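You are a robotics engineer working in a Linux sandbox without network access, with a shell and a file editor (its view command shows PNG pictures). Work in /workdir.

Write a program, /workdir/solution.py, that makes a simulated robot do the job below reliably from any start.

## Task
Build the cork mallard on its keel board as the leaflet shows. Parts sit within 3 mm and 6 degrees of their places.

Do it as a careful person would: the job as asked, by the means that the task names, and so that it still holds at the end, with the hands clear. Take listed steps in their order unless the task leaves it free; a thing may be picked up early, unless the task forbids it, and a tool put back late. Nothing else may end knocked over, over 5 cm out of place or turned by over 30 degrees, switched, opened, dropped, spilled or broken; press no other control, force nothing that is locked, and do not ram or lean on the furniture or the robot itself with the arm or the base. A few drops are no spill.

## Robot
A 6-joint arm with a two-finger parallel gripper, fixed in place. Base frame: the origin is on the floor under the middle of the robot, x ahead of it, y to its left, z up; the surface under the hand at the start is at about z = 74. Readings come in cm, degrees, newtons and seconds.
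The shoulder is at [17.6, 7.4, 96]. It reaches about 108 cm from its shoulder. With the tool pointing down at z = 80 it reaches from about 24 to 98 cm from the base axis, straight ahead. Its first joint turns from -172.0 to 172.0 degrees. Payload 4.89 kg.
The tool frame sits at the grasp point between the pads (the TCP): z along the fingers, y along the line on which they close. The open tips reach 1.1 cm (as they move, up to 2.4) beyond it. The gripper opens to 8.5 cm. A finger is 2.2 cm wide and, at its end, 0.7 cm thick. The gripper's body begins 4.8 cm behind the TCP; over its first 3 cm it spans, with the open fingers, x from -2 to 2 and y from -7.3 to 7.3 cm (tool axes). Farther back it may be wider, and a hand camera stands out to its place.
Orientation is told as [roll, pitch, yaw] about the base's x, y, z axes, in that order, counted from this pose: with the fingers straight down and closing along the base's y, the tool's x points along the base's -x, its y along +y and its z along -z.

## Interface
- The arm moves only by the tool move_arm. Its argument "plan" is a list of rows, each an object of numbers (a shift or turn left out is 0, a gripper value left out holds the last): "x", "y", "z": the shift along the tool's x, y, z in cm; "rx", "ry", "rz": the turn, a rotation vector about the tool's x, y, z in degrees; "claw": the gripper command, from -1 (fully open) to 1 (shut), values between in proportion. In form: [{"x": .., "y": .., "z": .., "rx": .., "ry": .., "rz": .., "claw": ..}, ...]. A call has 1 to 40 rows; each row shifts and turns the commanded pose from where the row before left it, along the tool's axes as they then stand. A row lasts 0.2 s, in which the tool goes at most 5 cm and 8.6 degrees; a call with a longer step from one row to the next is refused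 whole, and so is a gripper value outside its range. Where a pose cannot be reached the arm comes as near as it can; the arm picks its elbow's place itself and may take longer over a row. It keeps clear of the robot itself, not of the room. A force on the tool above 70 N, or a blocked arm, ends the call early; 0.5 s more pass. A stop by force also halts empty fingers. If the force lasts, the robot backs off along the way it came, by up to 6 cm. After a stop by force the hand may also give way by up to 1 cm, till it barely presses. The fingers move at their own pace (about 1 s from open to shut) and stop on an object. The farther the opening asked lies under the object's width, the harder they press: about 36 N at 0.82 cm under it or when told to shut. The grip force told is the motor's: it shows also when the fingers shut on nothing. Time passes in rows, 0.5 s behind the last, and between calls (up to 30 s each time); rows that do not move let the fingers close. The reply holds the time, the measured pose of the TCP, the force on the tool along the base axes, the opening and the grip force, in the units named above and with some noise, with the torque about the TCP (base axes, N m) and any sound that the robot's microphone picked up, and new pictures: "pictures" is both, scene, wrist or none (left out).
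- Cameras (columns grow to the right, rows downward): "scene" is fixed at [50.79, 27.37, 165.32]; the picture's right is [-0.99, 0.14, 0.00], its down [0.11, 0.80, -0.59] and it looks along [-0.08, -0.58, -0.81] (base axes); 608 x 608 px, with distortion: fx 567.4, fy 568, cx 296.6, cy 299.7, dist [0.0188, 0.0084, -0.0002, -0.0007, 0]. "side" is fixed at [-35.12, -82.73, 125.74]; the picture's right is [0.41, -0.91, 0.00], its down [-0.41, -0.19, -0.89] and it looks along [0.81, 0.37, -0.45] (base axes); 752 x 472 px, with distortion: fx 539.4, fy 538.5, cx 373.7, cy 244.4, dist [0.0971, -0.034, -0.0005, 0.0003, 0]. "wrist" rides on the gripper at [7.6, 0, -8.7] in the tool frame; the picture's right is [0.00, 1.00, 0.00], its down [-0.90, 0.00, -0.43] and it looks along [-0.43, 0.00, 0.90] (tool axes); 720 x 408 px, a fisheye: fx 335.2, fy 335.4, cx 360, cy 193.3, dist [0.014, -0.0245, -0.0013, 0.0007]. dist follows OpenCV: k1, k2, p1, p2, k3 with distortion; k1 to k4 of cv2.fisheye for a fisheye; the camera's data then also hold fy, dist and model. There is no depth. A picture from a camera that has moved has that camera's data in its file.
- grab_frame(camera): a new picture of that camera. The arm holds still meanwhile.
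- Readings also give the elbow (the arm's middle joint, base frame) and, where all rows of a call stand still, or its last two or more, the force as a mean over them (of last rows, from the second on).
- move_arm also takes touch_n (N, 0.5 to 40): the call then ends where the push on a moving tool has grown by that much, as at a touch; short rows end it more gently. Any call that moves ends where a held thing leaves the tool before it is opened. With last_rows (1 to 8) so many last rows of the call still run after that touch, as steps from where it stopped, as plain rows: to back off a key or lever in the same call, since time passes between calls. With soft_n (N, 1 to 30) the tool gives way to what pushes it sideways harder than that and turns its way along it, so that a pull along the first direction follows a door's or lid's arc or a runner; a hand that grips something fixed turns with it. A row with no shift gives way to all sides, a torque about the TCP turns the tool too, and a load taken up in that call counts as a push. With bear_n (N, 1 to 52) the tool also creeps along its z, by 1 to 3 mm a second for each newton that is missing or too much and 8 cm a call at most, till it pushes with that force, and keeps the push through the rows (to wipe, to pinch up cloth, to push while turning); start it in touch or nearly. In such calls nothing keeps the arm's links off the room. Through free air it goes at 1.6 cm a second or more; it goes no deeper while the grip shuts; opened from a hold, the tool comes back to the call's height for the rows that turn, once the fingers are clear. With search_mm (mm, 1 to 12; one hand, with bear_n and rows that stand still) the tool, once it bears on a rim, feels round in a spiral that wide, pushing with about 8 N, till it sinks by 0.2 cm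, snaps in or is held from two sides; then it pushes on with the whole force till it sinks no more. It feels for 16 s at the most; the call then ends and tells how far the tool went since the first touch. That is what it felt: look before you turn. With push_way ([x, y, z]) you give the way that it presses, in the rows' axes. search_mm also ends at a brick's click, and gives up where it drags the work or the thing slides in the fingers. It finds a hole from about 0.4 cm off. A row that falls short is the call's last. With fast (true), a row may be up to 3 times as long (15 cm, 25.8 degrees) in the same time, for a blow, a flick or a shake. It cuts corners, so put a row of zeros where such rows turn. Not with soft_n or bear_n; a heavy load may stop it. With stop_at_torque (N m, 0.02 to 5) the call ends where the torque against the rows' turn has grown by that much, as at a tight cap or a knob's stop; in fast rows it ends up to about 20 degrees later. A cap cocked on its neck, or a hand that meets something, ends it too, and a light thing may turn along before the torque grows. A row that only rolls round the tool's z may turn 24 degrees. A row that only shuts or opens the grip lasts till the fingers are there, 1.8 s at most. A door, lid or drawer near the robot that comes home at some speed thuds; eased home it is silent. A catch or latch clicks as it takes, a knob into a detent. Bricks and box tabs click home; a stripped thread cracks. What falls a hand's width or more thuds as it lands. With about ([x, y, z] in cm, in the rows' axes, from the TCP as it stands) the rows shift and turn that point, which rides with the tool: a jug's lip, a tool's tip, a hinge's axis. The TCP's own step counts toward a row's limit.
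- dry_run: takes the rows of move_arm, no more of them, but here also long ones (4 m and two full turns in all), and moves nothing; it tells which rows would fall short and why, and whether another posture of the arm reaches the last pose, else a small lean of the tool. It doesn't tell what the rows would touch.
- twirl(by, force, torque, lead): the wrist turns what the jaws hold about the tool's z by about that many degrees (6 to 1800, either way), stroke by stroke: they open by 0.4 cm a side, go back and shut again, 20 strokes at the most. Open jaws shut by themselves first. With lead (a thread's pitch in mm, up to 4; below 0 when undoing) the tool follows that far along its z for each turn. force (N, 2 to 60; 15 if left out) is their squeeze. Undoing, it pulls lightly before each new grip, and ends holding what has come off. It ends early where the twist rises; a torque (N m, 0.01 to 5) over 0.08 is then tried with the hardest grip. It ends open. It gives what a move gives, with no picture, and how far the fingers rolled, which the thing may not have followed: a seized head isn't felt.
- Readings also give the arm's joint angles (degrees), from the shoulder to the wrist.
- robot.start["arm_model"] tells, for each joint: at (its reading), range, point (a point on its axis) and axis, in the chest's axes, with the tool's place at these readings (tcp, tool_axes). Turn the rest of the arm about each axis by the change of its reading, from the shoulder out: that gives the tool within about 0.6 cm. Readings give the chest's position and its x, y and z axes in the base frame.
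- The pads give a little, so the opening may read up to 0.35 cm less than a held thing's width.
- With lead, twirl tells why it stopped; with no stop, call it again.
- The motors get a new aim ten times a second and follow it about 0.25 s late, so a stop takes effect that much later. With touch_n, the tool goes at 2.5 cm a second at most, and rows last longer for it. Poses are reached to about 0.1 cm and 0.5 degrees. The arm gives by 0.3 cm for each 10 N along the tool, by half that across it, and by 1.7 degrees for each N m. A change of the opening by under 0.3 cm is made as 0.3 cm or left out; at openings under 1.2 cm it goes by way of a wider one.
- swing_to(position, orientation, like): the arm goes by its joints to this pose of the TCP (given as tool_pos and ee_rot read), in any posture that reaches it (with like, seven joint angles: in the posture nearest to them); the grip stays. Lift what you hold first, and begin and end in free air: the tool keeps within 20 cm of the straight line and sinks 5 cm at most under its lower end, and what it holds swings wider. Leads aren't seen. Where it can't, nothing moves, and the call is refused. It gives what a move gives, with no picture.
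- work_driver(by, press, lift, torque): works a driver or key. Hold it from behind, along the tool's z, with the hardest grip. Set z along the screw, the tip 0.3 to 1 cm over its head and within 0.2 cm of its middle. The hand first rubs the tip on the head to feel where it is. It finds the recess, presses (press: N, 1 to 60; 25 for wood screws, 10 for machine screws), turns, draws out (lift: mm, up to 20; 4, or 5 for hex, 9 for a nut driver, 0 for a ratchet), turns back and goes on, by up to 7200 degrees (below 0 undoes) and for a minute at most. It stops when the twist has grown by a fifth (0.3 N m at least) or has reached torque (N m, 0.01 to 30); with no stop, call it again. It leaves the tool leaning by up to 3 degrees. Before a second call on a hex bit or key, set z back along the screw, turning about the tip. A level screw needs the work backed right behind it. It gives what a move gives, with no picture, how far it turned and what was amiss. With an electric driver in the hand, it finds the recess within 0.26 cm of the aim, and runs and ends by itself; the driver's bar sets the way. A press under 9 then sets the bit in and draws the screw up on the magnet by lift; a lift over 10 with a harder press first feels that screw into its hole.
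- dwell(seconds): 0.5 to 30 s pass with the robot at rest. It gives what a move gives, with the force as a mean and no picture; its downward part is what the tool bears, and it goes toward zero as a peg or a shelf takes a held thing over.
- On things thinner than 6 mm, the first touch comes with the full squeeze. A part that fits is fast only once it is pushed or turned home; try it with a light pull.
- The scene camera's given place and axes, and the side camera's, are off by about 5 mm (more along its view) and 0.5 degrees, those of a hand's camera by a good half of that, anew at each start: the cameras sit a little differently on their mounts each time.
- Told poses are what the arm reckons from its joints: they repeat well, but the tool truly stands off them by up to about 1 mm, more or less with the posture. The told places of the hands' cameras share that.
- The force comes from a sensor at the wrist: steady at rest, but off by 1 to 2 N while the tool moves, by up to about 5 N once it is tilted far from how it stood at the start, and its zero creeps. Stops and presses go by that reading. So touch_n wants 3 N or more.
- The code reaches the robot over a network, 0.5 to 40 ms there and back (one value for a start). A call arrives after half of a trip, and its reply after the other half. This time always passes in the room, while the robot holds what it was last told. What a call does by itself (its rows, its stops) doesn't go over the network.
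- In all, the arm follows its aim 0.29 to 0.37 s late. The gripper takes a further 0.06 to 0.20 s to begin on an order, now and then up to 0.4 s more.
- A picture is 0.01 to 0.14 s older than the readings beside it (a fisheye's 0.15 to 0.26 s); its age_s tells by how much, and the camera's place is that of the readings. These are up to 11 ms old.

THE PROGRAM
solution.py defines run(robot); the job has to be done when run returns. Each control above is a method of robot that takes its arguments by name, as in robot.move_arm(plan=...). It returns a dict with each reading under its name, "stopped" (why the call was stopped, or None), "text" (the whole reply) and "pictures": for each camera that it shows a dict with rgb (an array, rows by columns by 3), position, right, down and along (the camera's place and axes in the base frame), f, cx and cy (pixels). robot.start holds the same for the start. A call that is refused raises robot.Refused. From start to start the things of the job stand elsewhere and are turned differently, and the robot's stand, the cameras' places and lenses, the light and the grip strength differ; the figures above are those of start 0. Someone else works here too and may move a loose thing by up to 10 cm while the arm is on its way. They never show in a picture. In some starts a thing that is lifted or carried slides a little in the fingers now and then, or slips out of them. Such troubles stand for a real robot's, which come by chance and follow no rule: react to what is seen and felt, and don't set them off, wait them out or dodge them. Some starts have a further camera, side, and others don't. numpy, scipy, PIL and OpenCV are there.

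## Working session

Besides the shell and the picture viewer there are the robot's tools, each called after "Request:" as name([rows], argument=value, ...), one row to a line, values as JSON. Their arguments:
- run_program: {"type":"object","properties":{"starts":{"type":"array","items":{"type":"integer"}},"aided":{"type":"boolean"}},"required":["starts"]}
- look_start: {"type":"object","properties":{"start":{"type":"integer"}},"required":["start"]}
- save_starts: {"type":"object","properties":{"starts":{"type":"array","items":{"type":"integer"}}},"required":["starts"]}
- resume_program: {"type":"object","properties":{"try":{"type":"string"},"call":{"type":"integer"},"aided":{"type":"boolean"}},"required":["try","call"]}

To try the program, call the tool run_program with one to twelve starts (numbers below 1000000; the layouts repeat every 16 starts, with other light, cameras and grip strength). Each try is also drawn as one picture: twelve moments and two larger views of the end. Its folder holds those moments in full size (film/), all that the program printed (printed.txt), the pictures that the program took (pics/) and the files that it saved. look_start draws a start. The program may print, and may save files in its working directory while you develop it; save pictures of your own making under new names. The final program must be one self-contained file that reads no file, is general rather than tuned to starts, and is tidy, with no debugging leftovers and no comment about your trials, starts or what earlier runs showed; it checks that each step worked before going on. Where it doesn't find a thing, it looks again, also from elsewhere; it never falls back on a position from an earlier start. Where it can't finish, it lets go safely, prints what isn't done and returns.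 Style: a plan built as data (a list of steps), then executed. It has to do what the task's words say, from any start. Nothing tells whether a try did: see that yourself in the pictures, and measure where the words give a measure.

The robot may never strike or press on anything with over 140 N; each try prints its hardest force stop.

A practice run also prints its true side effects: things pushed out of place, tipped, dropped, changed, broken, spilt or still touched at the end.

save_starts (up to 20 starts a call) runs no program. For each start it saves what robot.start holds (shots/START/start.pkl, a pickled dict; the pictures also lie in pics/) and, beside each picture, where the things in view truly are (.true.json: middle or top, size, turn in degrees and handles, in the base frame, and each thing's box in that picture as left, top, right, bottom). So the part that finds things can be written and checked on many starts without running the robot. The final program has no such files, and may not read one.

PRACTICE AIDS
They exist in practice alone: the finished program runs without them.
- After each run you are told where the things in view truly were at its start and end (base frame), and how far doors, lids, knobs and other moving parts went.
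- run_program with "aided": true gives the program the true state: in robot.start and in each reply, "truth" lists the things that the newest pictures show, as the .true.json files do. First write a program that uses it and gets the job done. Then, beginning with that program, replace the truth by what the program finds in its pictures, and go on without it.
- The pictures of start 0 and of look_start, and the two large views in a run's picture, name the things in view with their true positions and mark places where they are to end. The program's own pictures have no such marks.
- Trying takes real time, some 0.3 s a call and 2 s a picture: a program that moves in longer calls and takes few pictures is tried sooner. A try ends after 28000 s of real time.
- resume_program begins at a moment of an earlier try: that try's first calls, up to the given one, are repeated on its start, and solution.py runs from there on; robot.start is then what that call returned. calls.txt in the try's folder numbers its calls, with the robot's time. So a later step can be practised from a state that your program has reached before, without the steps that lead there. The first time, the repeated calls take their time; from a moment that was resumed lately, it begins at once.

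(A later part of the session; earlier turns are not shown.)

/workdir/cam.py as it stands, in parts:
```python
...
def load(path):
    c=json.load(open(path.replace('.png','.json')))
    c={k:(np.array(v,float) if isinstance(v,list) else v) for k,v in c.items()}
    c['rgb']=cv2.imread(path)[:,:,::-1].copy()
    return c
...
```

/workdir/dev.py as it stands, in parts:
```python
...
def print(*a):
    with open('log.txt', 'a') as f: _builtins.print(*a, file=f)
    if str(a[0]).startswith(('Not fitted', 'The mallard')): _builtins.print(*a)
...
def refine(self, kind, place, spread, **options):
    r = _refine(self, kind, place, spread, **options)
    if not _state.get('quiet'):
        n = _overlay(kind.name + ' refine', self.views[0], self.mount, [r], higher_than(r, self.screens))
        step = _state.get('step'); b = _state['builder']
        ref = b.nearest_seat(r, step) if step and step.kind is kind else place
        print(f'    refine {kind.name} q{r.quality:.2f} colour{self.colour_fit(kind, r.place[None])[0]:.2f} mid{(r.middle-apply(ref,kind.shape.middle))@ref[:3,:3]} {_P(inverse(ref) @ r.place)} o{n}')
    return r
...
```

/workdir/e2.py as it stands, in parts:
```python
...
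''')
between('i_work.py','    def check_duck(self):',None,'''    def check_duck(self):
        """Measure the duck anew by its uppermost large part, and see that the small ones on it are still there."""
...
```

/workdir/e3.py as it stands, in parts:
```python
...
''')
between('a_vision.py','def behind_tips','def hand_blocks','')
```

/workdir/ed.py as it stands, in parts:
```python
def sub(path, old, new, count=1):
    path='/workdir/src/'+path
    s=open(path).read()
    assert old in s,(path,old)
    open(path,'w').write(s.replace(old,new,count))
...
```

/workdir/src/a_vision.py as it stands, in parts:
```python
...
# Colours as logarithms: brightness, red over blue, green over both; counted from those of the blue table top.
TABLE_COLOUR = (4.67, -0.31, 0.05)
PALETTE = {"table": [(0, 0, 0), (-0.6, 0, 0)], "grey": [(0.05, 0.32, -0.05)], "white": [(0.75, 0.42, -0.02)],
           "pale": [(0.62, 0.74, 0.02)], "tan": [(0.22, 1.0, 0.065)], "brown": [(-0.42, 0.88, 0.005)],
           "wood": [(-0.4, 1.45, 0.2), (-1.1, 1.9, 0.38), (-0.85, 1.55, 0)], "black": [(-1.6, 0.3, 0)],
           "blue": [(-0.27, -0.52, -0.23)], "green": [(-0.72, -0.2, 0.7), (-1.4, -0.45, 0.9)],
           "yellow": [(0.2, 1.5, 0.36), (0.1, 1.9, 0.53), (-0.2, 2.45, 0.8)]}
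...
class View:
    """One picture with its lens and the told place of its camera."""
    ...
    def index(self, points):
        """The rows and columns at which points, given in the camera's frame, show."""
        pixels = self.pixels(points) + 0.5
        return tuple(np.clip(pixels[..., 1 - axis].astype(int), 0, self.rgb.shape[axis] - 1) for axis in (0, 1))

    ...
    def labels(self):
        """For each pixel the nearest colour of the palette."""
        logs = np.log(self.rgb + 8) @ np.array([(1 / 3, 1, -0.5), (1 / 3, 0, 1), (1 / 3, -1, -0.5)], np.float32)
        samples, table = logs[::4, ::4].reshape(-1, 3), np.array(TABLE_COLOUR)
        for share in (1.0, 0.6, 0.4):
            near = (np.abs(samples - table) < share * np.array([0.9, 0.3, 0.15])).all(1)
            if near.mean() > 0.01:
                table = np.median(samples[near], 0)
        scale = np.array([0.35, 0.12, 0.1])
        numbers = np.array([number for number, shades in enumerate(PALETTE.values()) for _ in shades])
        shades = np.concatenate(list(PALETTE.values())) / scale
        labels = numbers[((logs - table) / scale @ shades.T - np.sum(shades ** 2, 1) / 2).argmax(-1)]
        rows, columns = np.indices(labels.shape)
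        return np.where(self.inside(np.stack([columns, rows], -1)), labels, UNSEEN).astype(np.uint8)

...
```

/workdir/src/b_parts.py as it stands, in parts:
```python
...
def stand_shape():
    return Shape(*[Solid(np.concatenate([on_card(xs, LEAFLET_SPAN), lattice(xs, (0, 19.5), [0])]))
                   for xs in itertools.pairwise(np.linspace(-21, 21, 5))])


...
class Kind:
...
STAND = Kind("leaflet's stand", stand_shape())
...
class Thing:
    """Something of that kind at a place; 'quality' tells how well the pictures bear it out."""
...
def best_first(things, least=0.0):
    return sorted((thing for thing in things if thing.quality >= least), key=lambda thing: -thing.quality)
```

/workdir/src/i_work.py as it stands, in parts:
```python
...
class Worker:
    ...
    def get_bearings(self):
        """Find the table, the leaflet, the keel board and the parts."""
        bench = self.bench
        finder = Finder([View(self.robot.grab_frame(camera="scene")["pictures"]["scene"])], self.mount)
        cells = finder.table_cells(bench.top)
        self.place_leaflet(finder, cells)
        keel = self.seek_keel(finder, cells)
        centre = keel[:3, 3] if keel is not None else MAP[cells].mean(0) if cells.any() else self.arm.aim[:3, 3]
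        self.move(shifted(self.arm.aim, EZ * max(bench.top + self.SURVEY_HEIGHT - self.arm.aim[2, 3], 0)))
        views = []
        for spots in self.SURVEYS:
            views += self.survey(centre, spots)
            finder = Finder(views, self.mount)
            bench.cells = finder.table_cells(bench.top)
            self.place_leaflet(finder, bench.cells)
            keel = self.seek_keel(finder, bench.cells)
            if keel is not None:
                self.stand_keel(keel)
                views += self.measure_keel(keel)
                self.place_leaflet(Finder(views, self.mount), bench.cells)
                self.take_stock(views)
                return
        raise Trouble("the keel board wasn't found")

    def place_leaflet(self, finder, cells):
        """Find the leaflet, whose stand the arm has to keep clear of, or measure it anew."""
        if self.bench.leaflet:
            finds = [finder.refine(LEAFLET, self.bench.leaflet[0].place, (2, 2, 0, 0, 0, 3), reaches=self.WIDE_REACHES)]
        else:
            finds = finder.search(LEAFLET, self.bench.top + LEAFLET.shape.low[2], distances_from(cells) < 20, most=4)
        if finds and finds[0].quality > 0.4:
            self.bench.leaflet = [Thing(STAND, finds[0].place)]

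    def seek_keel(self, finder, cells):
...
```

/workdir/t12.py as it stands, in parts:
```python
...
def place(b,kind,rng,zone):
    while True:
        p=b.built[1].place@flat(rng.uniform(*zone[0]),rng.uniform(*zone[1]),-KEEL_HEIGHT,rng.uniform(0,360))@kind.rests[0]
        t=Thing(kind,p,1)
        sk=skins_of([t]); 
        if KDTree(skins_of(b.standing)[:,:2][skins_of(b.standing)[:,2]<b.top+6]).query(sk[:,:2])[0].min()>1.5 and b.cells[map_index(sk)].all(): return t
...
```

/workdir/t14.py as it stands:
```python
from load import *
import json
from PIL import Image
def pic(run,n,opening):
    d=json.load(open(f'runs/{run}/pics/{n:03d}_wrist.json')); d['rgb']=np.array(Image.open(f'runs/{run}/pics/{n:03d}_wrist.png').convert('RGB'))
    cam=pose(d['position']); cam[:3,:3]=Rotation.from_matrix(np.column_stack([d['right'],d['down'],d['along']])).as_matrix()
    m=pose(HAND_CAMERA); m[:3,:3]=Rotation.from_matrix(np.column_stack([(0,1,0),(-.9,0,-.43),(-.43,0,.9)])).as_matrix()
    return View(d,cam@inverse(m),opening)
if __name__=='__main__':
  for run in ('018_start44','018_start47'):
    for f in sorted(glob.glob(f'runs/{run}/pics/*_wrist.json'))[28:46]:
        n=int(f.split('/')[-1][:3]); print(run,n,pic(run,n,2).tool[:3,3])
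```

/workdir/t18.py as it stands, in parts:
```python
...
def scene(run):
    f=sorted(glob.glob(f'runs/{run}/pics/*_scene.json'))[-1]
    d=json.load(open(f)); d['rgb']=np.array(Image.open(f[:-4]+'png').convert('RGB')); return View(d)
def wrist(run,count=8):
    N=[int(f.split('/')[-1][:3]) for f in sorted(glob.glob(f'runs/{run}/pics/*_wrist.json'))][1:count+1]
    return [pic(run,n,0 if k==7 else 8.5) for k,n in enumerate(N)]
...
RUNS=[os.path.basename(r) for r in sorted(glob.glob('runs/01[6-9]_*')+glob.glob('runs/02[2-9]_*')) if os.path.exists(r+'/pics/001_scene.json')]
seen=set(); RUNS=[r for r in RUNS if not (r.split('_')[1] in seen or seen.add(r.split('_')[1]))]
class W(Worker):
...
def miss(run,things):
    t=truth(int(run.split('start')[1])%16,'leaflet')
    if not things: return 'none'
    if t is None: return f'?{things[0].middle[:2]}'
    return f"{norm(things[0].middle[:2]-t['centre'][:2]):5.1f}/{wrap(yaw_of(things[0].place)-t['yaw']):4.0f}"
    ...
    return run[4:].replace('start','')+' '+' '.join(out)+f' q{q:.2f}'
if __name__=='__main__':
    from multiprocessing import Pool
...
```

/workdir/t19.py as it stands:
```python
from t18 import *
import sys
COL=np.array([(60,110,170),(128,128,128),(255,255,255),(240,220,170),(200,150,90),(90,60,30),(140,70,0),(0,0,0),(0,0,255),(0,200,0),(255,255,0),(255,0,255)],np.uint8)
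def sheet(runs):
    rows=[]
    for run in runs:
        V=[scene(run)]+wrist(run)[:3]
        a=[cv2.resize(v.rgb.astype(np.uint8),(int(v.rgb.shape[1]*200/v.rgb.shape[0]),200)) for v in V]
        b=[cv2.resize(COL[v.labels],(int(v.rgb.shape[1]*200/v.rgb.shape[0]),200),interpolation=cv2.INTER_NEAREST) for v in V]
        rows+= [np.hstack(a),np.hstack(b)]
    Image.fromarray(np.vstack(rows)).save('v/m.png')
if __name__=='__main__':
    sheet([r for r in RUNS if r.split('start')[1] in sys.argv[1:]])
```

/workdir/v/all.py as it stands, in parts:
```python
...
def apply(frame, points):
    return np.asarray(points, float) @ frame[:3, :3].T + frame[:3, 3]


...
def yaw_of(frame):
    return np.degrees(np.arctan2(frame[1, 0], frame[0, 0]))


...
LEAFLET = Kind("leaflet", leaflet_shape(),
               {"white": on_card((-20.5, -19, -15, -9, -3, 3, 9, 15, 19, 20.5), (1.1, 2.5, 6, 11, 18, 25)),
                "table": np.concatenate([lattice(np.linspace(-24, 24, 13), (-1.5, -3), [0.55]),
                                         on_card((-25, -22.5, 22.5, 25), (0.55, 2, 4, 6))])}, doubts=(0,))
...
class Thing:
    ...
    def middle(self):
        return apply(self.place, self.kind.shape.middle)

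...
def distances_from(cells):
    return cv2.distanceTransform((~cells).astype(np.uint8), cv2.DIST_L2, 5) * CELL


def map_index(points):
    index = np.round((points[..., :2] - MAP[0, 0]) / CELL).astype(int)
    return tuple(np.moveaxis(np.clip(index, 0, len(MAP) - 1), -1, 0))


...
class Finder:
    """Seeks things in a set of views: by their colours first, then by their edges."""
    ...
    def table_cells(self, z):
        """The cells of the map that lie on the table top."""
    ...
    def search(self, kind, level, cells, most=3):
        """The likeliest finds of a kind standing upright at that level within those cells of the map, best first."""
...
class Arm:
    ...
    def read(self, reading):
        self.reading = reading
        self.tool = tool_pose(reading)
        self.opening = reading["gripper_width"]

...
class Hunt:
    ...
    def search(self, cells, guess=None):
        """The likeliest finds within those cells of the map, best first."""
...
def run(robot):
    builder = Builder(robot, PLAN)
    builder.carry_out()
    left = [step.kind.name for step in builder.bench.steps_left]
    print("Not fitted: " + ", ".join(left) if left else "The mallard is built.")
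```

View /workdir/v/m.png

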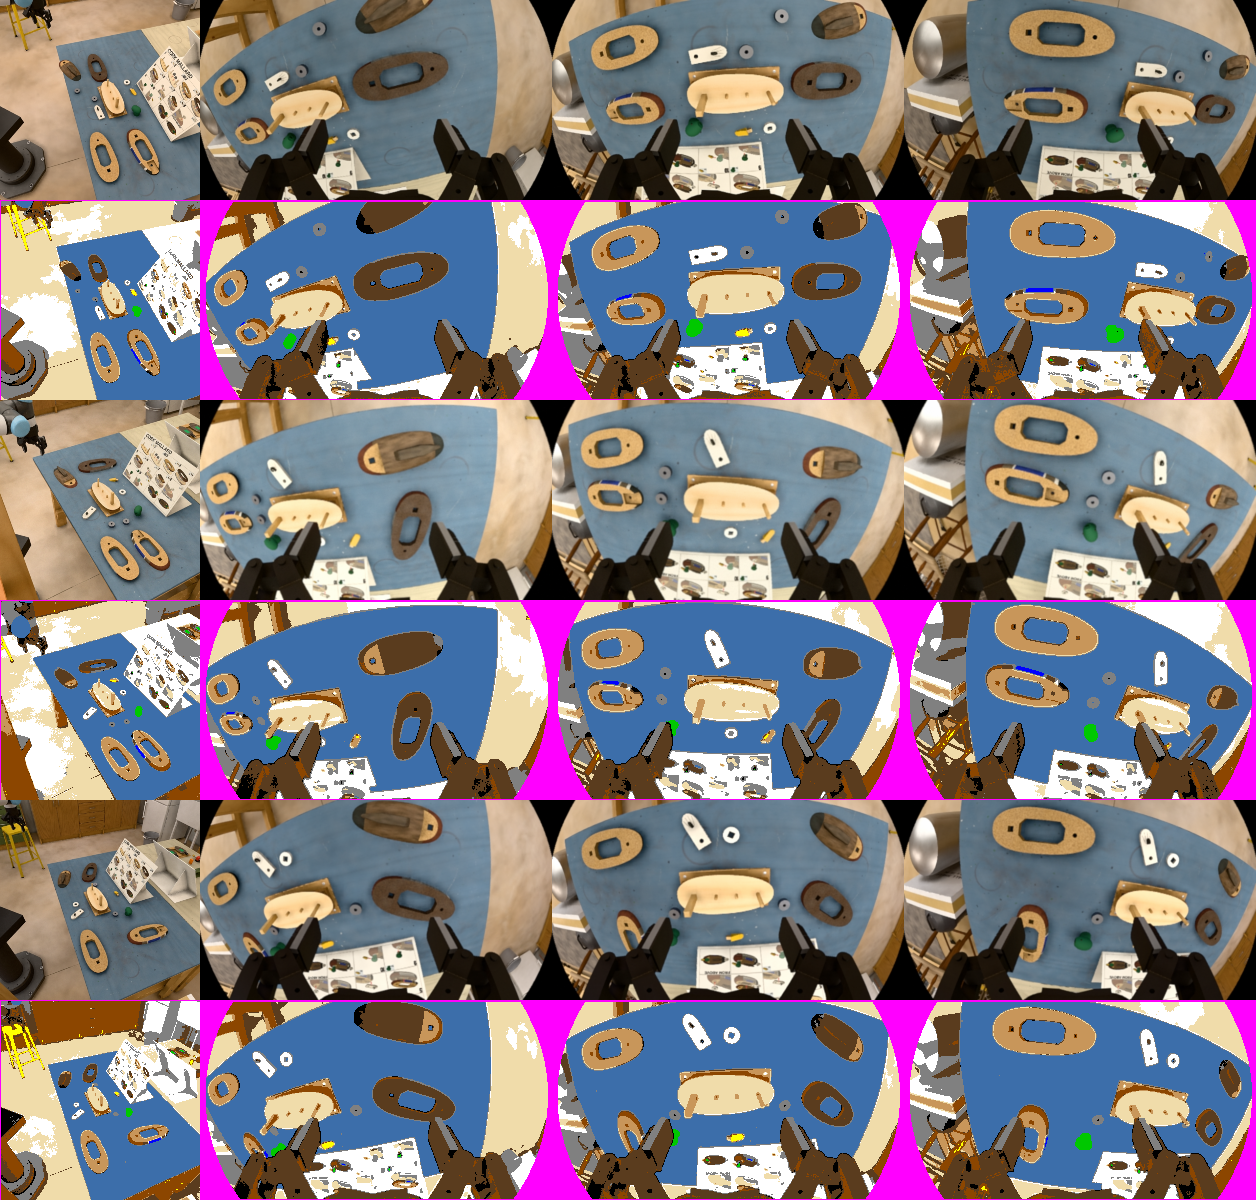

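```bash
cd /workdir && grep -n "^class Kind" -A62 src/*.py | cut -d- -f3- | head -120; cat > t20.py <<'E'
from t18 import *
def inside(cells,pts):
    d=distances_from(~cells)-distances_from(cells)
    return d[map_index(pts)]
def one(run):
    w=W(); V=wrist(run); S=scene(run)
    cells=Finder(V[:3],w.mount).table_cells(74); cs=Finder([S],w.mount).table_cells(74)
    f=Finder([S]+V[:3],w.mount)
    F=f.search(LEAFLET,74+LEAFLET.shape.low[2],distances_from(cells)<6,most=4)
    s=run[4:].replace('start','')
    for t in F[:3]:
        pts=apply(t.place,np.array([(-21,0,0),(21,0,0),(0,7.5,0)]))
        s+=f' | {t.middle[:2].round(0)} {yaw_of(t.place):.0f} q{t.quality:.2f} in{inside(cells,pts).round(0)} {inside(cs,pts).round(0)}'
    return s
if __name__=='__main__':
    from multiprocessing import Pool
    print('\n'.join(Pool(2).map(one,RUNS)))
E
time python t20.py | cut -c1-150
```

```text
src/b_parts.py:121:class Kind:
    name: str
    shape: Shape
    colours: dict = None  # points of the part by the colour that shows there, its main colour first
    grips: list = ()  # those by which it is fitted
    spare_grips: list = ()  # those by which it is only moved or set upright
    turns: tuple = (0,)  # turns about z that leave it the same
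    doubts: tuple = (0, 180)  # turns about z that only its edges tell apart
    topples: tuple = ()  # its directions that can point down after a fall
    rights_from: float = 0.0  # the steepest tilt from which it is let fall flat
    reversible: bool = False  # its top and its underside are alike
    blot: tuple = ()  # points of a dark mark that tells its top from its underside
    levers: list = ()  # where a finger tips it off its ridge when it is upside down, each with the move that it makes

    @property
    def large(self):
        return self.shape.radius > 10

    @cached_property
    def marks(self):
        return np.concatenate(list(self.colours.values()))

    @cached_property
    def credits(self):
        return np.array([likeness(colour) for colour, points in self.colours.items() for _ in points])

    @cached_property
    def looks(self):
        """For each label of a picture, how well it goes with this kind; the large ones are painted in many colours."""
        own = [likeness(colour) for colour in self.colours or ["wood"] if colour != "table"]
        return np.maximum(np.max(own, 0), (0.5 if self.large else 0.1) * (1 - likeness("table")))

    def nudged(self, places, nudges):
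        """The places shifted, and turned about the part's middle, by six numbers each."""
        middles = apply_each(places, self.shape.middle[None])[..., 0, :]
        return pose(middles + nudges[..., :3], nudges[..., 3:]) @ pose(-middles) @ places

    @cached_property
    def rests(self):
        """The poses in which it can lie, upright first: its lowest point at z = 0, its middle over the origin."""
        turns = pose(turn=[turn_between(down, -EZ) for down in [-EZ, *self.topples]])
        heights = apply_each(turns, self.shape.skin)[..., 2].min(1)
        return pose(-np.column_stack([(turns[:, :2, :3] @ self.shape.middle), heights])) @ turns


def ring(name, colour, shape, wall, width, grip_x):
    top = np.concatenate([egg(0.1, shape.high[0] - 2.3, wall + 0.1, 24), oblong(6.5, 1.8)])
    return Kind(name, shape, {colour: at_height(top, 1.75), "table": lattice((-3, 0, 3), (-0.8, 0.8), [0.9])},
                [grip for x, heading in ((grip_x, 180), (-grip_x, 0))
                 for grip in grips([(x, wall, 1.0), (x, -wall, 1.0)], width, 0.7, [heading])],
                grips([(x, side * (wall + 0.025 * x - 0.1), 1.0) for x in (-3, 3) for side in (-1, 1)], width, 0.7)
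                + face_grips([(x, side * (wall - 0.1 * abs(x)), 0.88) for x in (0, 6, -6) for side in (-1, 1)]
                             + [(10.4, 0, 0.88)], 1.75, 0.7),
                topples=[EZ], rights_from=75)


KEEL = Kind("keel board", keel_shape(), {"pale": stack((egg(0.2, 11.3, 4.6, 24), 0), (egg(0.2, 5.5, 2, 8), 0))})
CRADLE = Kind("cradle", cradle_shape())
LEAFLET = Kind("leaflet", leaflet_shape(),
               {"white": on_card((-20.5, -19, -15, -9, -3, 3, 9, 15, 19, 20.5), (1.1, 2.5, 6, 11, 18, 25)),
                "table": np.concatenate([lattice(np.linspace(-24, 24, 13), (-1.5, -3), [0.55]),
                                         on_card((-25, -22.5, 22.5, 25), (0.55, 2, 4, 6))])}, doubts=(0,))
STAND = Kind("leaflet's stand", stand_shape())
11 | [ 77. -59.] -138 q0.61 in[ 6. 14.  2.] [24. 28. 19.] | [ 67. -81.] -77 q0.15 in[ 18. -15.  -4.] [33. -3. 11.] | [100. -47.] 179 q0.09 in[-22.  13
12 | [ 81. -65.] -133 q0.43 in[ 5. 10. -1.] [24. 24. 17.] | [ 76. -83.] 127 q0.12 in[-29.  11.  -7.] [-15.  27.   8.] | [ 92. -57.] -164 q0.12 in[-11.
13 | [ 77. -68.] -133 q0.51 in[7. 9. 1.] [25. 24. 17.] | [ 65. -81.] -133 q0.31 in[ 8. 10.  2.] [25. 14. 16.] | [ 88. -58.] -162 q0.10 in[-6. 16. -2.]
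14 | [ 69. -79.] -130 q0.53 in[ 8.  3. -2.] [25. 16. 16.] | [ 69. -79.] -130 q0.53 in[ 8.  3. -2.] [25. 16. 16.] | [ 87. -65.] -178 q0.15 in[-15.  14.
15 | [ 73. -65.] -139 q0.68 in[ 2. 10. -2.] [13. 21. 10.] | [ 58. -87.] -97 q0.21 in[14. -9. -3.] [25.  4.  8.] | [ 58. -87.] -97 q0.21 in[14. -9. -3.
32 | [ 74. -65.] -135 q0.22 in[ 4.  8. -2.] [22. 23. 15.] | [ 56. -82.] -139 q0.17 in[ 5. 11.  2.] [22. 12. 16.] | [ 63. -79.] -116 q0.10 in[10. -2. -
33 | [ 81. -66.] -138 q0.77 in[ 5.  9. -1.] [23. 24. 16.] | [ 71. -75.] -138 q0.37 in[ 6. 12.  2.] [23. 25. 17.] | [ 59. -86.] -138 q0.20 in[ 8. 12.  
34 | [ 73. -73.] -133 q0.52 in[ 7. 11.  2.] [26. 16. 15.] | [ 72. -90.] -42 q0.27 in[ 13. -29.  -8.] [ 19. -19.   3.] | [ 68. -81.] -128 q0.19 in[8. 8
35 | [ 89. -60.] -134 q0.61 in[ 3.  8. -2.] [21. 19. 15.] | [ 84. -74.] -46 q0.17 in[ 15. -26.  -7.] [ 25. -12.   9.] | [103. -48.] -174 q0.13 in[-18.
36 | [ 64. -86.] -133 q0.55 in[ 9.  5. -2.] [24. 21. 16.] | [  52. -108.] -90 q0.24 in[ 12. -17. -10.] [28. -1.  7.] | [ 74. -75.] -137 q0.13 in[ 8.  
37 | [ 79. -68.] -130 q0.65 in[ 6.  7. -2.] [25. 22. 16.] | [ 74. -74.] -130 q0.39 in[ 6.  6. -2.] [24. 21. 15.] | [ 88. -58.] -130 q0.33 in[ 6.  6. -
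38 | [ 89. -66.] -130 q0.60 in[ 6. 11.  1.] [22. 25. 18.] | [ 81. -87.] -77 q0.15 in[ 16. -14.  -4.] [32. -4. 10.] | [112. -61.] 159 q0.15 in[-26.   7
39 | [ 77. -69.] -140 q0.45 in[ 6. 13.  2.] [25. 28. 19.] | [ 77. -69.] -140 q0.45 in[ 6. 13.  2.] [25. 28. 19.] | [ 60. -83.] -140 q0.22 in[ 9. 16.  
40 | [ 74. -59.] -127 q0.42 in[13. 12.  5.] [31. 24. 23.] | [ 74. -74.] -41 q0.14 in[ 16. -25.  -4.] [29. -9. 13.] | [ 93. -45.] -175 q0.11 in[-12.  1
41 | [ 77. -68.] -136 q0.41 in[9. 8. 2.] [17. 24. 15.] | [91. -2.] -45 q0.19 in[-7. -1. -8.] [-8.  2. -6.] | [ 69. -76.] -131 q0.18 in[10.  5. -1.] [2
42 | [ 80. -64.] -137 q0.42 in[ 5. 12.  1.] [23. 25. 16.] | [ 84. -60.] -137 q0.31 in[ 3. 11. -1.] [23. 24. 16.] | [ 65. -78.] -137 q0.21 in[ 9. 15.  
43 | [ 79. -57.] -138 q0.64 in[ 5. 14.  2.] [25. 28. 19.] | [ 89. -49.] -168 q0.12 in[-10.  18.  -2.] [12. 35. 17.] | [ 74. -71.] -33 q0.11 in[ 18. -2
44 | [ 82. -65.] -133 q0.54 in[ 5.  9. -2.] [18. 23. 15.] | [ 72. -76.] -130 q0.21 in[7. 9. 1.] [24. 21. 15.] | [101. -51.] -168 q0.10 in[-16.  12.  -
45 | [ 76. -69.] -133 q0.63 in[8. 8. 1.] [15. 22. 14.] | [ 84. -61.] -133 q0.38 in[7. 8. 1.] [ 7. 21. 13.] | [ 65. -90.] -85 q0.17 in[ 15. -16.  -5.] 
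46 | [ 68. -79.] -129 q0.51 in[ 9.  3. -2.] [25. 19. 16.] | [105. -18.] -47 q0.18 in[ 1. -4. -6.] [-1.  1. -8.] | [ 87. -67.] 178 q0.17 in[-15.  15.  
47 | [ 73. -67.] -140 q0.54 in[ 1.  9. -2.] [14. 22. 12.] | [ 79. -59.] -140 q0.23 in[ 1.  8. -3.] [ 8. 22. 12.] | [ 58. -87.] -92 q0.19 in[ 15. -13. 
52 | [ 64. -87.] -134 q0.49 in[11.  7.  2.] [24. 16. 13.] | [103. -17.] -45 q0.10 in[ 4.  4. -4.] [ 1.  1. -7.] | [ 84. -76.] -157 q0.09 in[-3. 11. -3
53 | [ 79. -68.] -130 q0.52 in[ 7.  7. -1.] [17. 22. 16.] | [ 73. -75.] -131 q0.33 in[7. 7. 1.] [25. 21. 16.] | [ 98. -66.] 148 q0.13 in[-33.   8. -14
54 | [ 89. -64.] -131 q0.58 in[ 5. 12.  1.] [23. 22. 15.] | [ 97. -56.] -131 q0.34 in[ 3. 10. -1.] [23. 22. 15.] | [ 75. -82.] -130 q0.23 in[ 9. 16.  
55 | [ 75. -69.] -136 q0.22 in[ 4.  9. -2.] [23. 21. 15.] | [ 91. -57.] -147 q0.13 in[-6.  7. -7.] [15. 24. 13.] | [ 70. -81.] -39 q0.11 in[ 16. -26. 
56 | [ 74. -58.] -128 q0.56 in[11. 10.  3.] [11. 18.  7.] | [ 69. -66.] -127 q0.30 in[11.  9.  3.] [13. 18.  8.] | [ 63. -83.] -88 q0.19 in[ 16. -13. 
57 | [ 77. -67.] -135 q0.54 in[10.  7.  2.] [24. 26. 19.] | [ 75. -69.] -135 q0.35 in[9. 7. 1.] [24. 26. 19.] | [ 91. -55.] -168 q0.15 in[-6. 18.  1.]
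58 | [ 79. -66.] -138 q0.32 in[ 2. 11. -1.] [23. 20. 17.] | [108.   2.] -46 q0.30 in[ 1. -6. -7.] [-1.  1. -7.] | [ 91. -56.] -166 q0.14 in[-14.  14. 
59 | [ 78. -57.] -138 q0.52 in[ 5. 14.  3.] [17. 28. 20.] | [ 67. -83.] -83 q0.18 in[ 16. -14.  -4.] [31. -3.  9.] | [101. -46.] -178 q0.08 in[-22.  1
60 | [ 82. -65.] -133 q0.70 in[ 5. 10.  1.] [24. 23. 16.] | [ 35. -25.] 45 q0.37 in[ 1.  1. -7.] [ 1. -1. -7.] | [ 76. -71.] -132 q0.37 in[ 6. 10.  1.
61 | [ 77. -69.] -132 q0.72 in[ 7.  9. -1.] [16. 20. 11.] | [ 70. -77.] -132 q0.41 in[8. 9. 1.] [18. 20. 12.] | [ 84. -62.] -132 q0.40 in[6. 8. 1.] [1
62 | [ 68. -78.] -130 q0.57 in[ 8.  4. -2.] [25. 22. 16.] | [91. -2.] -45 q0.45 in[-8.  1. -7.] [-12.  -1.  -9.] | [ 87. -76.] 140 q0.22 in[-33.   9. 
63 | [ 73. -67.] -140 q0.62 in[ 3. 11. -1.] [23. 25. 17.] | [ 81. -59.] -164 q0.15 in[-9. 16. -3.] [12. 33. 16.] | [ 64. -75.] -113 q0.10 in[14.  3.  
64 | [ 75. -65.] -139 q0.63 in[ 3.  9. -2.] [18. 23. 15.] | [ 85. -55.] -140 q0.19 in[ 1.  8. -3.] [ 5. 24. 15.] | [ 64. -85.] -79 q0.19 in[ 15. -18. 
65 | [ 80. -66.] -138 q0.76 in[ 4.  9. -2.] [22. 25. 16.] | [ 69. -76.] -138 q0.34 in[ 6. 11.  1.] [23. 26. 17.] | [ 96. -58.] -171 q0.10 in[-15.  13.
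66 | [ 73. -73.] -133 q0.53 in[ 4.  6. -3.] [23. 18. 14.] | [ 66. -86.] -47 q0.12 in[ 17. -25.  -6.] [ 26. -10.  10.] | [ 66. -85.] -46 q0.12 in[ 17. 
67 | [ 89. -57.] -133 q0.54 in[ 3.  9. -2.] [ 8. 17.  5.] | [ 97. -48.] -134 q0.31 in[-1.  7. -4.] [-1. 14.  3.] | [ 82. -63.] -134 q0.29 in[ 4. 10. -
69 | [ 78. -69.] -130 q0.57 in[ 8.  7. -1.] [17. 22. 17.] | [ 85. -60.] -130 q0.34 in[ 8.  7. -1.] [ 8. 23. 18.] | [ 72. -76.] -130 q0.31 in[ 7.  7. -
73 | [ 76. -67.] -135 q0.54 in[11.  7.  2.] [25. 26. 18.] | [ 92. -55.] -175 q0.17 in[-9. 19.  1.] [ 6. 34. 15.] | [ 80. -61.] -157 q0.14 in[ 3. 17.  
75 | [ 79. -58.] -138 q0.52 in[ 5. 14.  3.] [17. 28. 19.] | [ 72. -63.] -137 q0.23 in[ 8. 16.  4.] [25. 28. 19.] | [ 69. -81.] -79 q0.15 in[ 17. -14. 
real	0m19.742s
user	0m35.685s
sys	0m1.976s
```

```bash
cd /workdir && cp -r src old/src_022 && cat ed.py && python - <<'E'
from ed import *
sub('i_work.py','''        finder = Finder([View(self.robot.grab_frame(camera="scene")["pictures"]["scene"])], self.mount)
        cells = finder.table_cells(bench.top)
        self.place_leaflet(finder, cells)
''','''        scene = View(self.robot.grab_frame(camera="scene")["pictures"]["scene"])
        finder = Finder([scene], self.mount)
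        cells = finder.table_cells(bench.top)
        self.place_leaflet([scene], cells)
''')
sub('i_work.py','''            self.place_leaflet(finder, bench.cells)
''','''            self.place_leaflet([scene, *views], bench.cells)
''')
sub('i_work.py','''self.place_leaflet(Finder(views, self.mount), bench.cells)''','''self.place_leaflet([scene, *views], bench.cells)''')
sub('i_work.py','''    def place_leaflet(self, finder, cells):
        """Find the leaflet, whose stand the arm has to keep clear of, or measure it anew."""
        if self.bench.leaflet:
            finds = [finder.refine(LEAFLET, self.bench.leaflet[0].place, (2, 2, 0, 0, 0, 3), reaches=self.WIDE_REACHES)]
        else:
            finds = finder.search(LEAFLET, self.bench.top + LEAFLET.shape.low[2], distances_from(cells) < 20, most=4)
        if finds and finds[0].quality > 0.4:
            self.bench.leaflet = [Thing(STAND, finds[0].place)]
''','''    def place_leaflet(self, views, cells):
        """Find the leaflet, whose stand the arm has to keep clear of; its lower edge stands well within the table."""
        bench, finder, inset = self.bench, Finder(views, self.mount), distances_from(~cells)
        rough = finder.search(LEAFLET, bench.top + LEAFLET.shape.low[2], distances_from(cells) < 6, most=4)
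        finds = [finder.refine(LEAFLET, thing.place, (2, 2, 0, 0, 0, 3), reaches=self.WIDE_REACHES)
                 for thing in rough + bench.leaflet]
        finds = best_first([thing for thing in rough + finds if inset[map_index(thing.place[:3, 3])] > 2.5], 0.2)
        if finds:
            bench.leaflet = [Thing(STAND, finds[0].place)]
''')
sub('b_parts.py','''STAND = Kind("leaflet's stand", stand_shape())''','''STAND = Kind("leaflet's stand", stand_shape(), dict.fromkeys(PALETTE, ()))  # the card is printed in all colours''')
sub('a_vision.py','''        logs = np.log(self.rgb + 8) @ np.array([(1 / 3, 1, -0.5), (1 / 3, 0, 1), (1 / 3, -1, -0.5)], np.float32)
''','''        logs = np.log(self.rgb + 8) @ FROM_RGB
''')
sub('a_vision.py','''        shades = np.concatenate(list(PALETTE.values())) / scale
''','''        channels = (table + np.concatenate(list(PALETTE.values()))) @ np.linalg.inv(FROM_RGB)
        shades = (np.minimum(channels, np.log(255 + 8)) @ FROM_RGB - table) / scale
''')
sub('a_vision.py','''TABLE_COLOUR = ''','''FROM_RGB = np.array([(1 / 3, 1, -0.5), (1 / 3, 0, 1), (1 / 3, -1, -0.5)], np.float32)
TABLE_COLOUR = ''')
sub('a_vision.py','''"""For each pixel the nearest colour of the palette."""''','''"""For each pixel the nearest colour of the palette, as it shows at this picture's exposure."""''')
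E
cat load.py | head -30; cat dev.py | head -60
python - <<'E'
import re
s=open('/workdir/t18.py').read()
s=s[:s.index('def one(run)')]+'''def one(run):
    w=W(); out=[]; S=scene(run)
    f=Finder([S],w.mount); cells=f.table_cells(74); w.place_leaflet([S],cells); out.append(miss(run,w.bench.leaflet))
    V=wrist(run); f=Finder(V[:3],w.mount); cells=f.table_cells(74); w.place_leaflet([S]+V[:3],cells); out.append(miss(run,w.bench.leaflet))
    w.place_leaflet([S]+V,cells); out.append(miss(run,w.bench.leaflet))
    q=Finder([S]+V,w.mount).refine(LEAFLET,w.bench.leaflet[0].place,(2,2,0,0,0,3)).quality if w.bench.leaflet else 0
    return run[4:].replace('start','')+' '+' '.join(out)+f' q{q:.2f}'
'''+s[s.index("if __name__"):]
s=s.replace("f'?{things[0].middle[:2]}'","f'{things[0].middle[:2].round(1)}'")
open('/workdir/t18.py','w').write(s)
E
./mk.sh >/dev/null; time python t18.py
```

```text
def sub(path, old, new, count=1):
    path='/workdir/src/'+path
    s=open(path).read()
    assert old in s,(path,old)
    open(path,'w').write(s.replace(old,new,count))
def between(path, first, last, new):
    path='/workdir/src/'+path
    s=open(path).read()
    a=s.index(first); b=s.index(last,a) if last else len(s)
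    open(path,'w').write(s[:a]+new+s[b:])
import glob,pickle,time,os,sys
os.environ.setdefault('OMP_NUM_THREADS','1');os.environ.setdefault('OPENBLAS_NUM_THREADS','1')
exec(compile(''.join(open(f).read() for f in sorted(glob.glob('/workdir/src/[a-z]_*.py'))),'/workdir/v/all.py','exec'))
open('/workdir/v/all.py','w').write(''.join(open(f).read() for f in sorted(glob.glob('/workdir/src/[a-z]_*.py'))))
from mont import mont
np.set_printoptions(suppress=True,linewidth=220,precision=2)
KINDS={k.name:k for k in (KEEL,WEIGHT,TAN_RING,DARK_RING,NOTCHED_RING,TAIL,BACK,COLLAR,HEAD,BILL,LEAFLET)}
OFF={'tail board':(3.15,0),'mallard head':(-.7,0),'bill':(-1.3,0),'keel board':(-.15,0),'leaflet':(0,-9.6),'tan cork ring':(-.1,0),'dark cork ring':(-.1,0),'notched cork ring':(-.1,0),'cork back':(-.1,0)}
def true_things(lists):
    T={}
    for l in lists:
        for t in l: T[(t['name'],round(t['centre'][0]/2),round(t['centre'][1]/2))]=t
    out=[]
    for t in T.values():
        th=Thing(KINDS[t['name']],flat(*t['centre'][:2],78.2 if t['name']=='keel board' else 74,t['yaw'])@flat(*OFF.get(t['name'],(0,0)),0))
        if not any(o.kind is th.kind and norm(o.middle-th.middle)<1 for o in out): out.append(th)
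    return out
def err(th,T):
    c=[t for t in T if t.kind is th.kind]
    if not c: return (99,0)
    t=min(c,key=lambda t:norm(t.middle-th.middle))
    per=360/len(th.kind.turns) if th.kind is not WEIGHT else 1e-3
    return round(norm(t.middle-th.middle),2),round((yaw_of(th.place)-yaw_of(t.place)+per/2)%per-per/2,1)
def wview(r): return View(r['pictures']['wrist'],tool_pose(r),r['gripper_width'])
def overlay(view,mount,things,S=2,screens=()):
    im=cv2.resize(np.clip(view.rgb,0,255).astype(np.uint8)[:,:,::-1],None,fx=S,fy=S,interpolation=cv2.INTER_CUBIC)
    for t in things:
        m=match_edges(view,mount,t.kind.shape,t.place,3,screens)
        if m is None: continue
        for q,o,w in zip(m.pixels-m.offset[:,None]*m.outward,m.offset,m.weight):


# ======== development logging
import time as _time, pickle as _pickle
np.set_printoptions(suppress=True, linewidth=220, precision=2)
_T0 = _time.process_time()
import builtins as _builtins
def print(*a):
    with open('log.txt', 'a') as f: _builtins.print(*a, file=f)
    if str(a[0]).startswith(('Not fitted', 'The mallard')): _builtins.print(*a)
def _P(T): return f'{np.round(T[:3,3],2)} {np.round(turn_of(T),1)}'
def _overlay(name, view, mount, things, screens=()):
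    im = np.ascontiguousarray(np.clip(view.rgb, 0, 255).astype(np.uint8)[:, :, ::-1])
    S = 1.5
    im = cv2.resize(im, None, fx=S, fy=S, interpolation=cv2.INTER_CUBIC)
    for t in things:
        m = match_edges(view, mount, t.kind.shape, t.place, 3, screens)
        if m is None: continue
        for q, o, w in zip(m.pixels - m.offset[:, None] * m.outward, m.offset, m.weight):
            col = (0, 0, 255) if w < .1 else (0, 255, 0) if abs(o) < .7 else (255, 0, 255)
            cv2.circle(im, tuple(np.round(((q + .5) * S - .5) * 16).astype(int)), 16, col, -1, cv2.LINE_AA, 4)
    _overlay.n += 1
    cv2.putText(im, f'{_overlay.n} {name}', (150, 30), 0, .9, (0, 255, 255), 2)
    cv2.imwrite(f'o{_overlay.n:03d}.jpg', im, [cv2.IMWRITE_JPEG_QUALITY, 85])
    return _overlay.n
_overlay.n = 0
_state = {}
_follow = Arm.follow
def follow(self, poses, **options):
    ok = _follow(self, poses, **options)
    o = self.reading
    want = poses[-1]
    if 'pictures' not in options or not ok:
        _state['calls'] = _state.get('calls', 0)
        print(f"      m{len(poses):3d} t{o['clock']:.0f} {o['tool_pos']} {o['ee_rot']} d{self.tool[:3,3]-want[:3,3]} {np.round(turn_of(self.tool@inverse(want)),1)} F{np.asarray(o.get('mean force', o['contact_force']), float)} w{o['gripper_width']}",
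              options or '', (o['stopped'] or '')[:60], [l for l in o['text'].split('\n') if l.startswith('heard')] or '')
    if abs(self.roll(self.tool) - o['joint angles'][6]) > 3: print('      !! roll', self.roll(self.tool), o['joint angles'])
    return ok
Arm.follow = follow
_view = Arm.view
def view(self):
    v = _view(self); _state['view'] = v
    v.raw = {k: self.reading[k] for k in ('tool_pos', 'ee_rot', 'gripper_width', 'pictures')}
    v.truth = self.reading.get('truth')
    return v
Arm.view = view
_search = Finder.search
def _desc(r): return [f'q{a.quality:.2f} {a.middle} yaw{yaw_of(a.place):.0f} tilt{a.tilt:.0f}' for a in r]
def search(self, kind, *a, **k):
    t = _time.process_time(); _state['quiet'] = True
    r = _search(self, kind, *a, **k); _state['quiet'] = False
    n = ''
    if r and len(self.views) == 1 and self.views[0].tool is not None:
        n = [_overlay(kind.name + ' search', v, self.mount, r[:1]) for v in self.views]
    print(f'    {"search" if len(self.views) == 1 else "  stock"} {kind.name} views={len(self.views)} {_time.process_time()-t:.1f}s', _desc(r), n)
    return r
Finder.search = search
_hunt = Hunt.search
def hunt(self, cells, guess=None):
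    t = _time.process_time()
11 [ 78.8 -60.5] [ 78.8 -60.4] [ 78.9 -60.9] q0.40|12 none [ 82.6 -66.3] [ 82.7 -66.1] q0.42
13 none [ 79.5 -68.8] [ 79.4 -68.7] q0.52         |14 [ 71.4 -80.5] [ 70.4 -80.3] [ 70.7 -80.3] q0.59
15 [ 74.8 -66.8] [ 74.8 -66.3] [ 74.8 -67.3] q0.37|32 [ 74.9 -65.9] [ 77.2 -66.7] [ 77.1 -66.7] q0.50
33 [ 82.3 -68.1] [ 82.2 -67.9] [ 82.2 -67.8] q0.80|34 [ 77.2 -75.3] [ 75.  -74.4] [ 75.2 -74.3] q0.53
35 [ 90.3 -61.1] [ 90.3 -61.1] [ 89.7 -59.8] q0.58|36 [ 65.2 -86.1] [ 65.4 -88. ] [ 64.5 -89. ] q0.45
37 [ 81.  -69.8] [ 80.7 -69.7] [ 80.9 -69.9] q0.52|38 [ 91.8 -69.6] [ 90.9 -67.5] [ 90.9 -67.5] q0.53
39 [ 79.2 -72.2] [ 77.6 -71. ] [ 77.3 -70.9] q0.50|40 [ 79.  -60.5] [ 76.  -59.9] [ 76.  -60.1] q0.45
41 [ 78.7 -70. ] [ 78.1 -68.6] [ 78.3 -68.6] q0.59|42 [ 80.9 -65.5] [ 81.  -65.5] [ 81.6 -65.8] q0.45
43 [ 80.2 -58. ] [ 80.4 -58.1] [ 79.8 -58.7] q0.63|44 [ 83.1 -65.5] [ 83.4 -66.2] [ 83.4 -66.2] q0.65
45 [ 77.9 -70.8] [ 77.7 -70.1] [ 77.8 -70.4] q0.60|46 [ 93.5 -69.1] [ 69.9 -80.3] [ 70.1 -80.7] q0.44
47 [ 73.7 -66.7] [ 74.  -68.4] [ 74.  -68.5] q0.58|52 [ 64.4 -90.2] [ 64.4 -90.2] [ 65.4 -89. ] q0.36
53 [ 81.3 -70.3] [ 81.  -69.7] [ 81.  -69.6] q0.68|54 [ 91.5 -65.8] [ 91.  -65.7] [ 91.1 -65.7] q0.66
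55 [ 76.2 -69.1] [ 78.2 -70.1] [ 78.4 -70.1] q0.46|56 [ 76.  -59.5] [ 76.  -59.5] [ 76.4 -59.9] q0.46
57 [ 79.9 -68.4] [ 78.6 -68.4] [ 78.2 -69.2] q0.58|58 [109.1 -54.7] [ 82.9 -65.6] [ 82.9 -65.7] q0.59
59 [ 79.4 -59.6] [ 79.3 -59. ] [ 79.4 -59.2] q0.56|60 [ 83.4 -66.1] [ 83.8 -66. ] [ 83.8 -66.1] q0.64
61 [ 79.1 -70.2] [ 78.9 -70.2] [ 79.1 -70.5] q0.45|62 [ 70.5 -80.5] [ 70.2 -79.9] [ 70.5 -80.5] q0.52
63 [ 74.2 -68.4] [ 74.  -68.2] [ 74.1 -68. ] q0.50|64 [ 76.2 -65.5] [ 76.5 -66.5] [ 76.6 -66.7] q0.60
65 [ 82.2 -68.2] [ 82.  -68.1] [ 81.9 -68.1] q0.56|66 [ 72.6 -73.9] [ 74.8 -74.4] [ 74.8 -74.5] q0.46
67 [ 90.1 -57.6] [ 90.2 -58.4] [ 89.4 -59. ] q0.44|69 [ 80.1 -71.5] [ 79.7 -70.4] [ 80.  -71.4] q0.49
73 [ 96.2 -56.5] [ 77.7 -68.7] [ 78.3 -69.1] q0.42|75 [ 80.3 -59.3] [ 80.3 -59.3] [ 80.2 -58.9] q0.51
real	1m9.372s
user	2m11.002s
sys	0m4.296s
```

```bash
cd /workdir && python - <<'E'
from ed import *
sub('i_work.py','''        self.place_leaflet([scene], cells)
''','')
E
cat t14.py | head -20; cat > t21.py <<'E'
from t19 import *
OLD={}
exec(compile(''.join(open(f).read() for f in sorted(glob.glob('/workdir/old/src_022/[a-z]_*.py'))),'old','exec'),OLD)
def one(f):
    d=json.load(open(f)); d['rgb']=np.array(Image.open(f[:-4]+'png').convert('RGB'))
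    a=OLD['View'](d).labels; b=View(d).labels
    return (a!=b).mean(),f
if __name__=='__main__':
    from multiprocessing import Pool
    F=sorted(glob.glob('runs/01[89]_*/pics/*_wrist.json')+glob.glob('runs/022_*/pics/*_wrist.json'))[::3]
    R=sorted(Pool(2).map(one,F),reverse=True)
    x=np.array([r[0] for r in R]); print(len(x),np.percentile(x,[50,80,90,95,99,100]))
    rows=[]; seen=set()
    for c,f in R:
        run=f.split('/')[1]
        if run in seen: continue
        seen.add(run); print(round(c,3),f)
        d=json.load(open(f)); d['rgb']=np.array(Image.open(f[:-4]+'png').convert('RGB'))
        rows.append(cv2.resize(np.hstack([d['rgb'],COL[OLD['View'](d).labels],COL[View(d).labels]]),None,fx=.5,fy=.5,interpolation=cv2.INTER_NEAREST))
        if len(rows)==6: break
    Image.fromarray(np.vstack(rows)).save('v/m.png')
E
time python t21.py
```

```text
from load import *
import json
from PIL import Image
def pic(run,n,opening):
    d=json.load(open(f'runs/{run}/pics/{n:03d}_wrist.json')); d['rgb']=np.array(Image.open(f'runs/{run}/pics/{n:03d}_wrist.png').convert('RGB'))
    cam=pose(d['position']); cam[:3,:3]=Rotation.from_matrix(np.column_stack([d['right'],d['down'],d['along']])).as_matrix()
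    m=pose(HAND_CAMERA); m[:3,:3]=Rotation.from_matrix(np.column_stack([(0,1,0),(-.9,0,-.43),(-.43,0,.9)])).as_matrix()
    return View(d,cam@inverse(m),opening)
if __name__=='__main__':
  for run in ('018_start44','018_start47'):
    for f in sorted(glob.glob(f'runs/{run}/pics/*_wrist.json'))[28:46]:
        n=int(f.split('/')[-1][:3]); print(run,n,pic(run,n,2).tool[:3,3])
1214 [0.   0.02 0.05 0.09 0.13 0.22]
0.219 runs/022_start66/pics/549_wrist.json
0.157 runs/019_start44/pics/047_wrist.json
0.134 runs/019_start58/pics/000_wrist.json
0.131 runs/018_start44/pics/000_wrist.json
0.112 runs/018_start43/pics/183_wrist.json
0.093 runs/022_start65/pics/000_wrist.json
real	1m0.210s
user	1m28.261s
sys	0m27.433s
```

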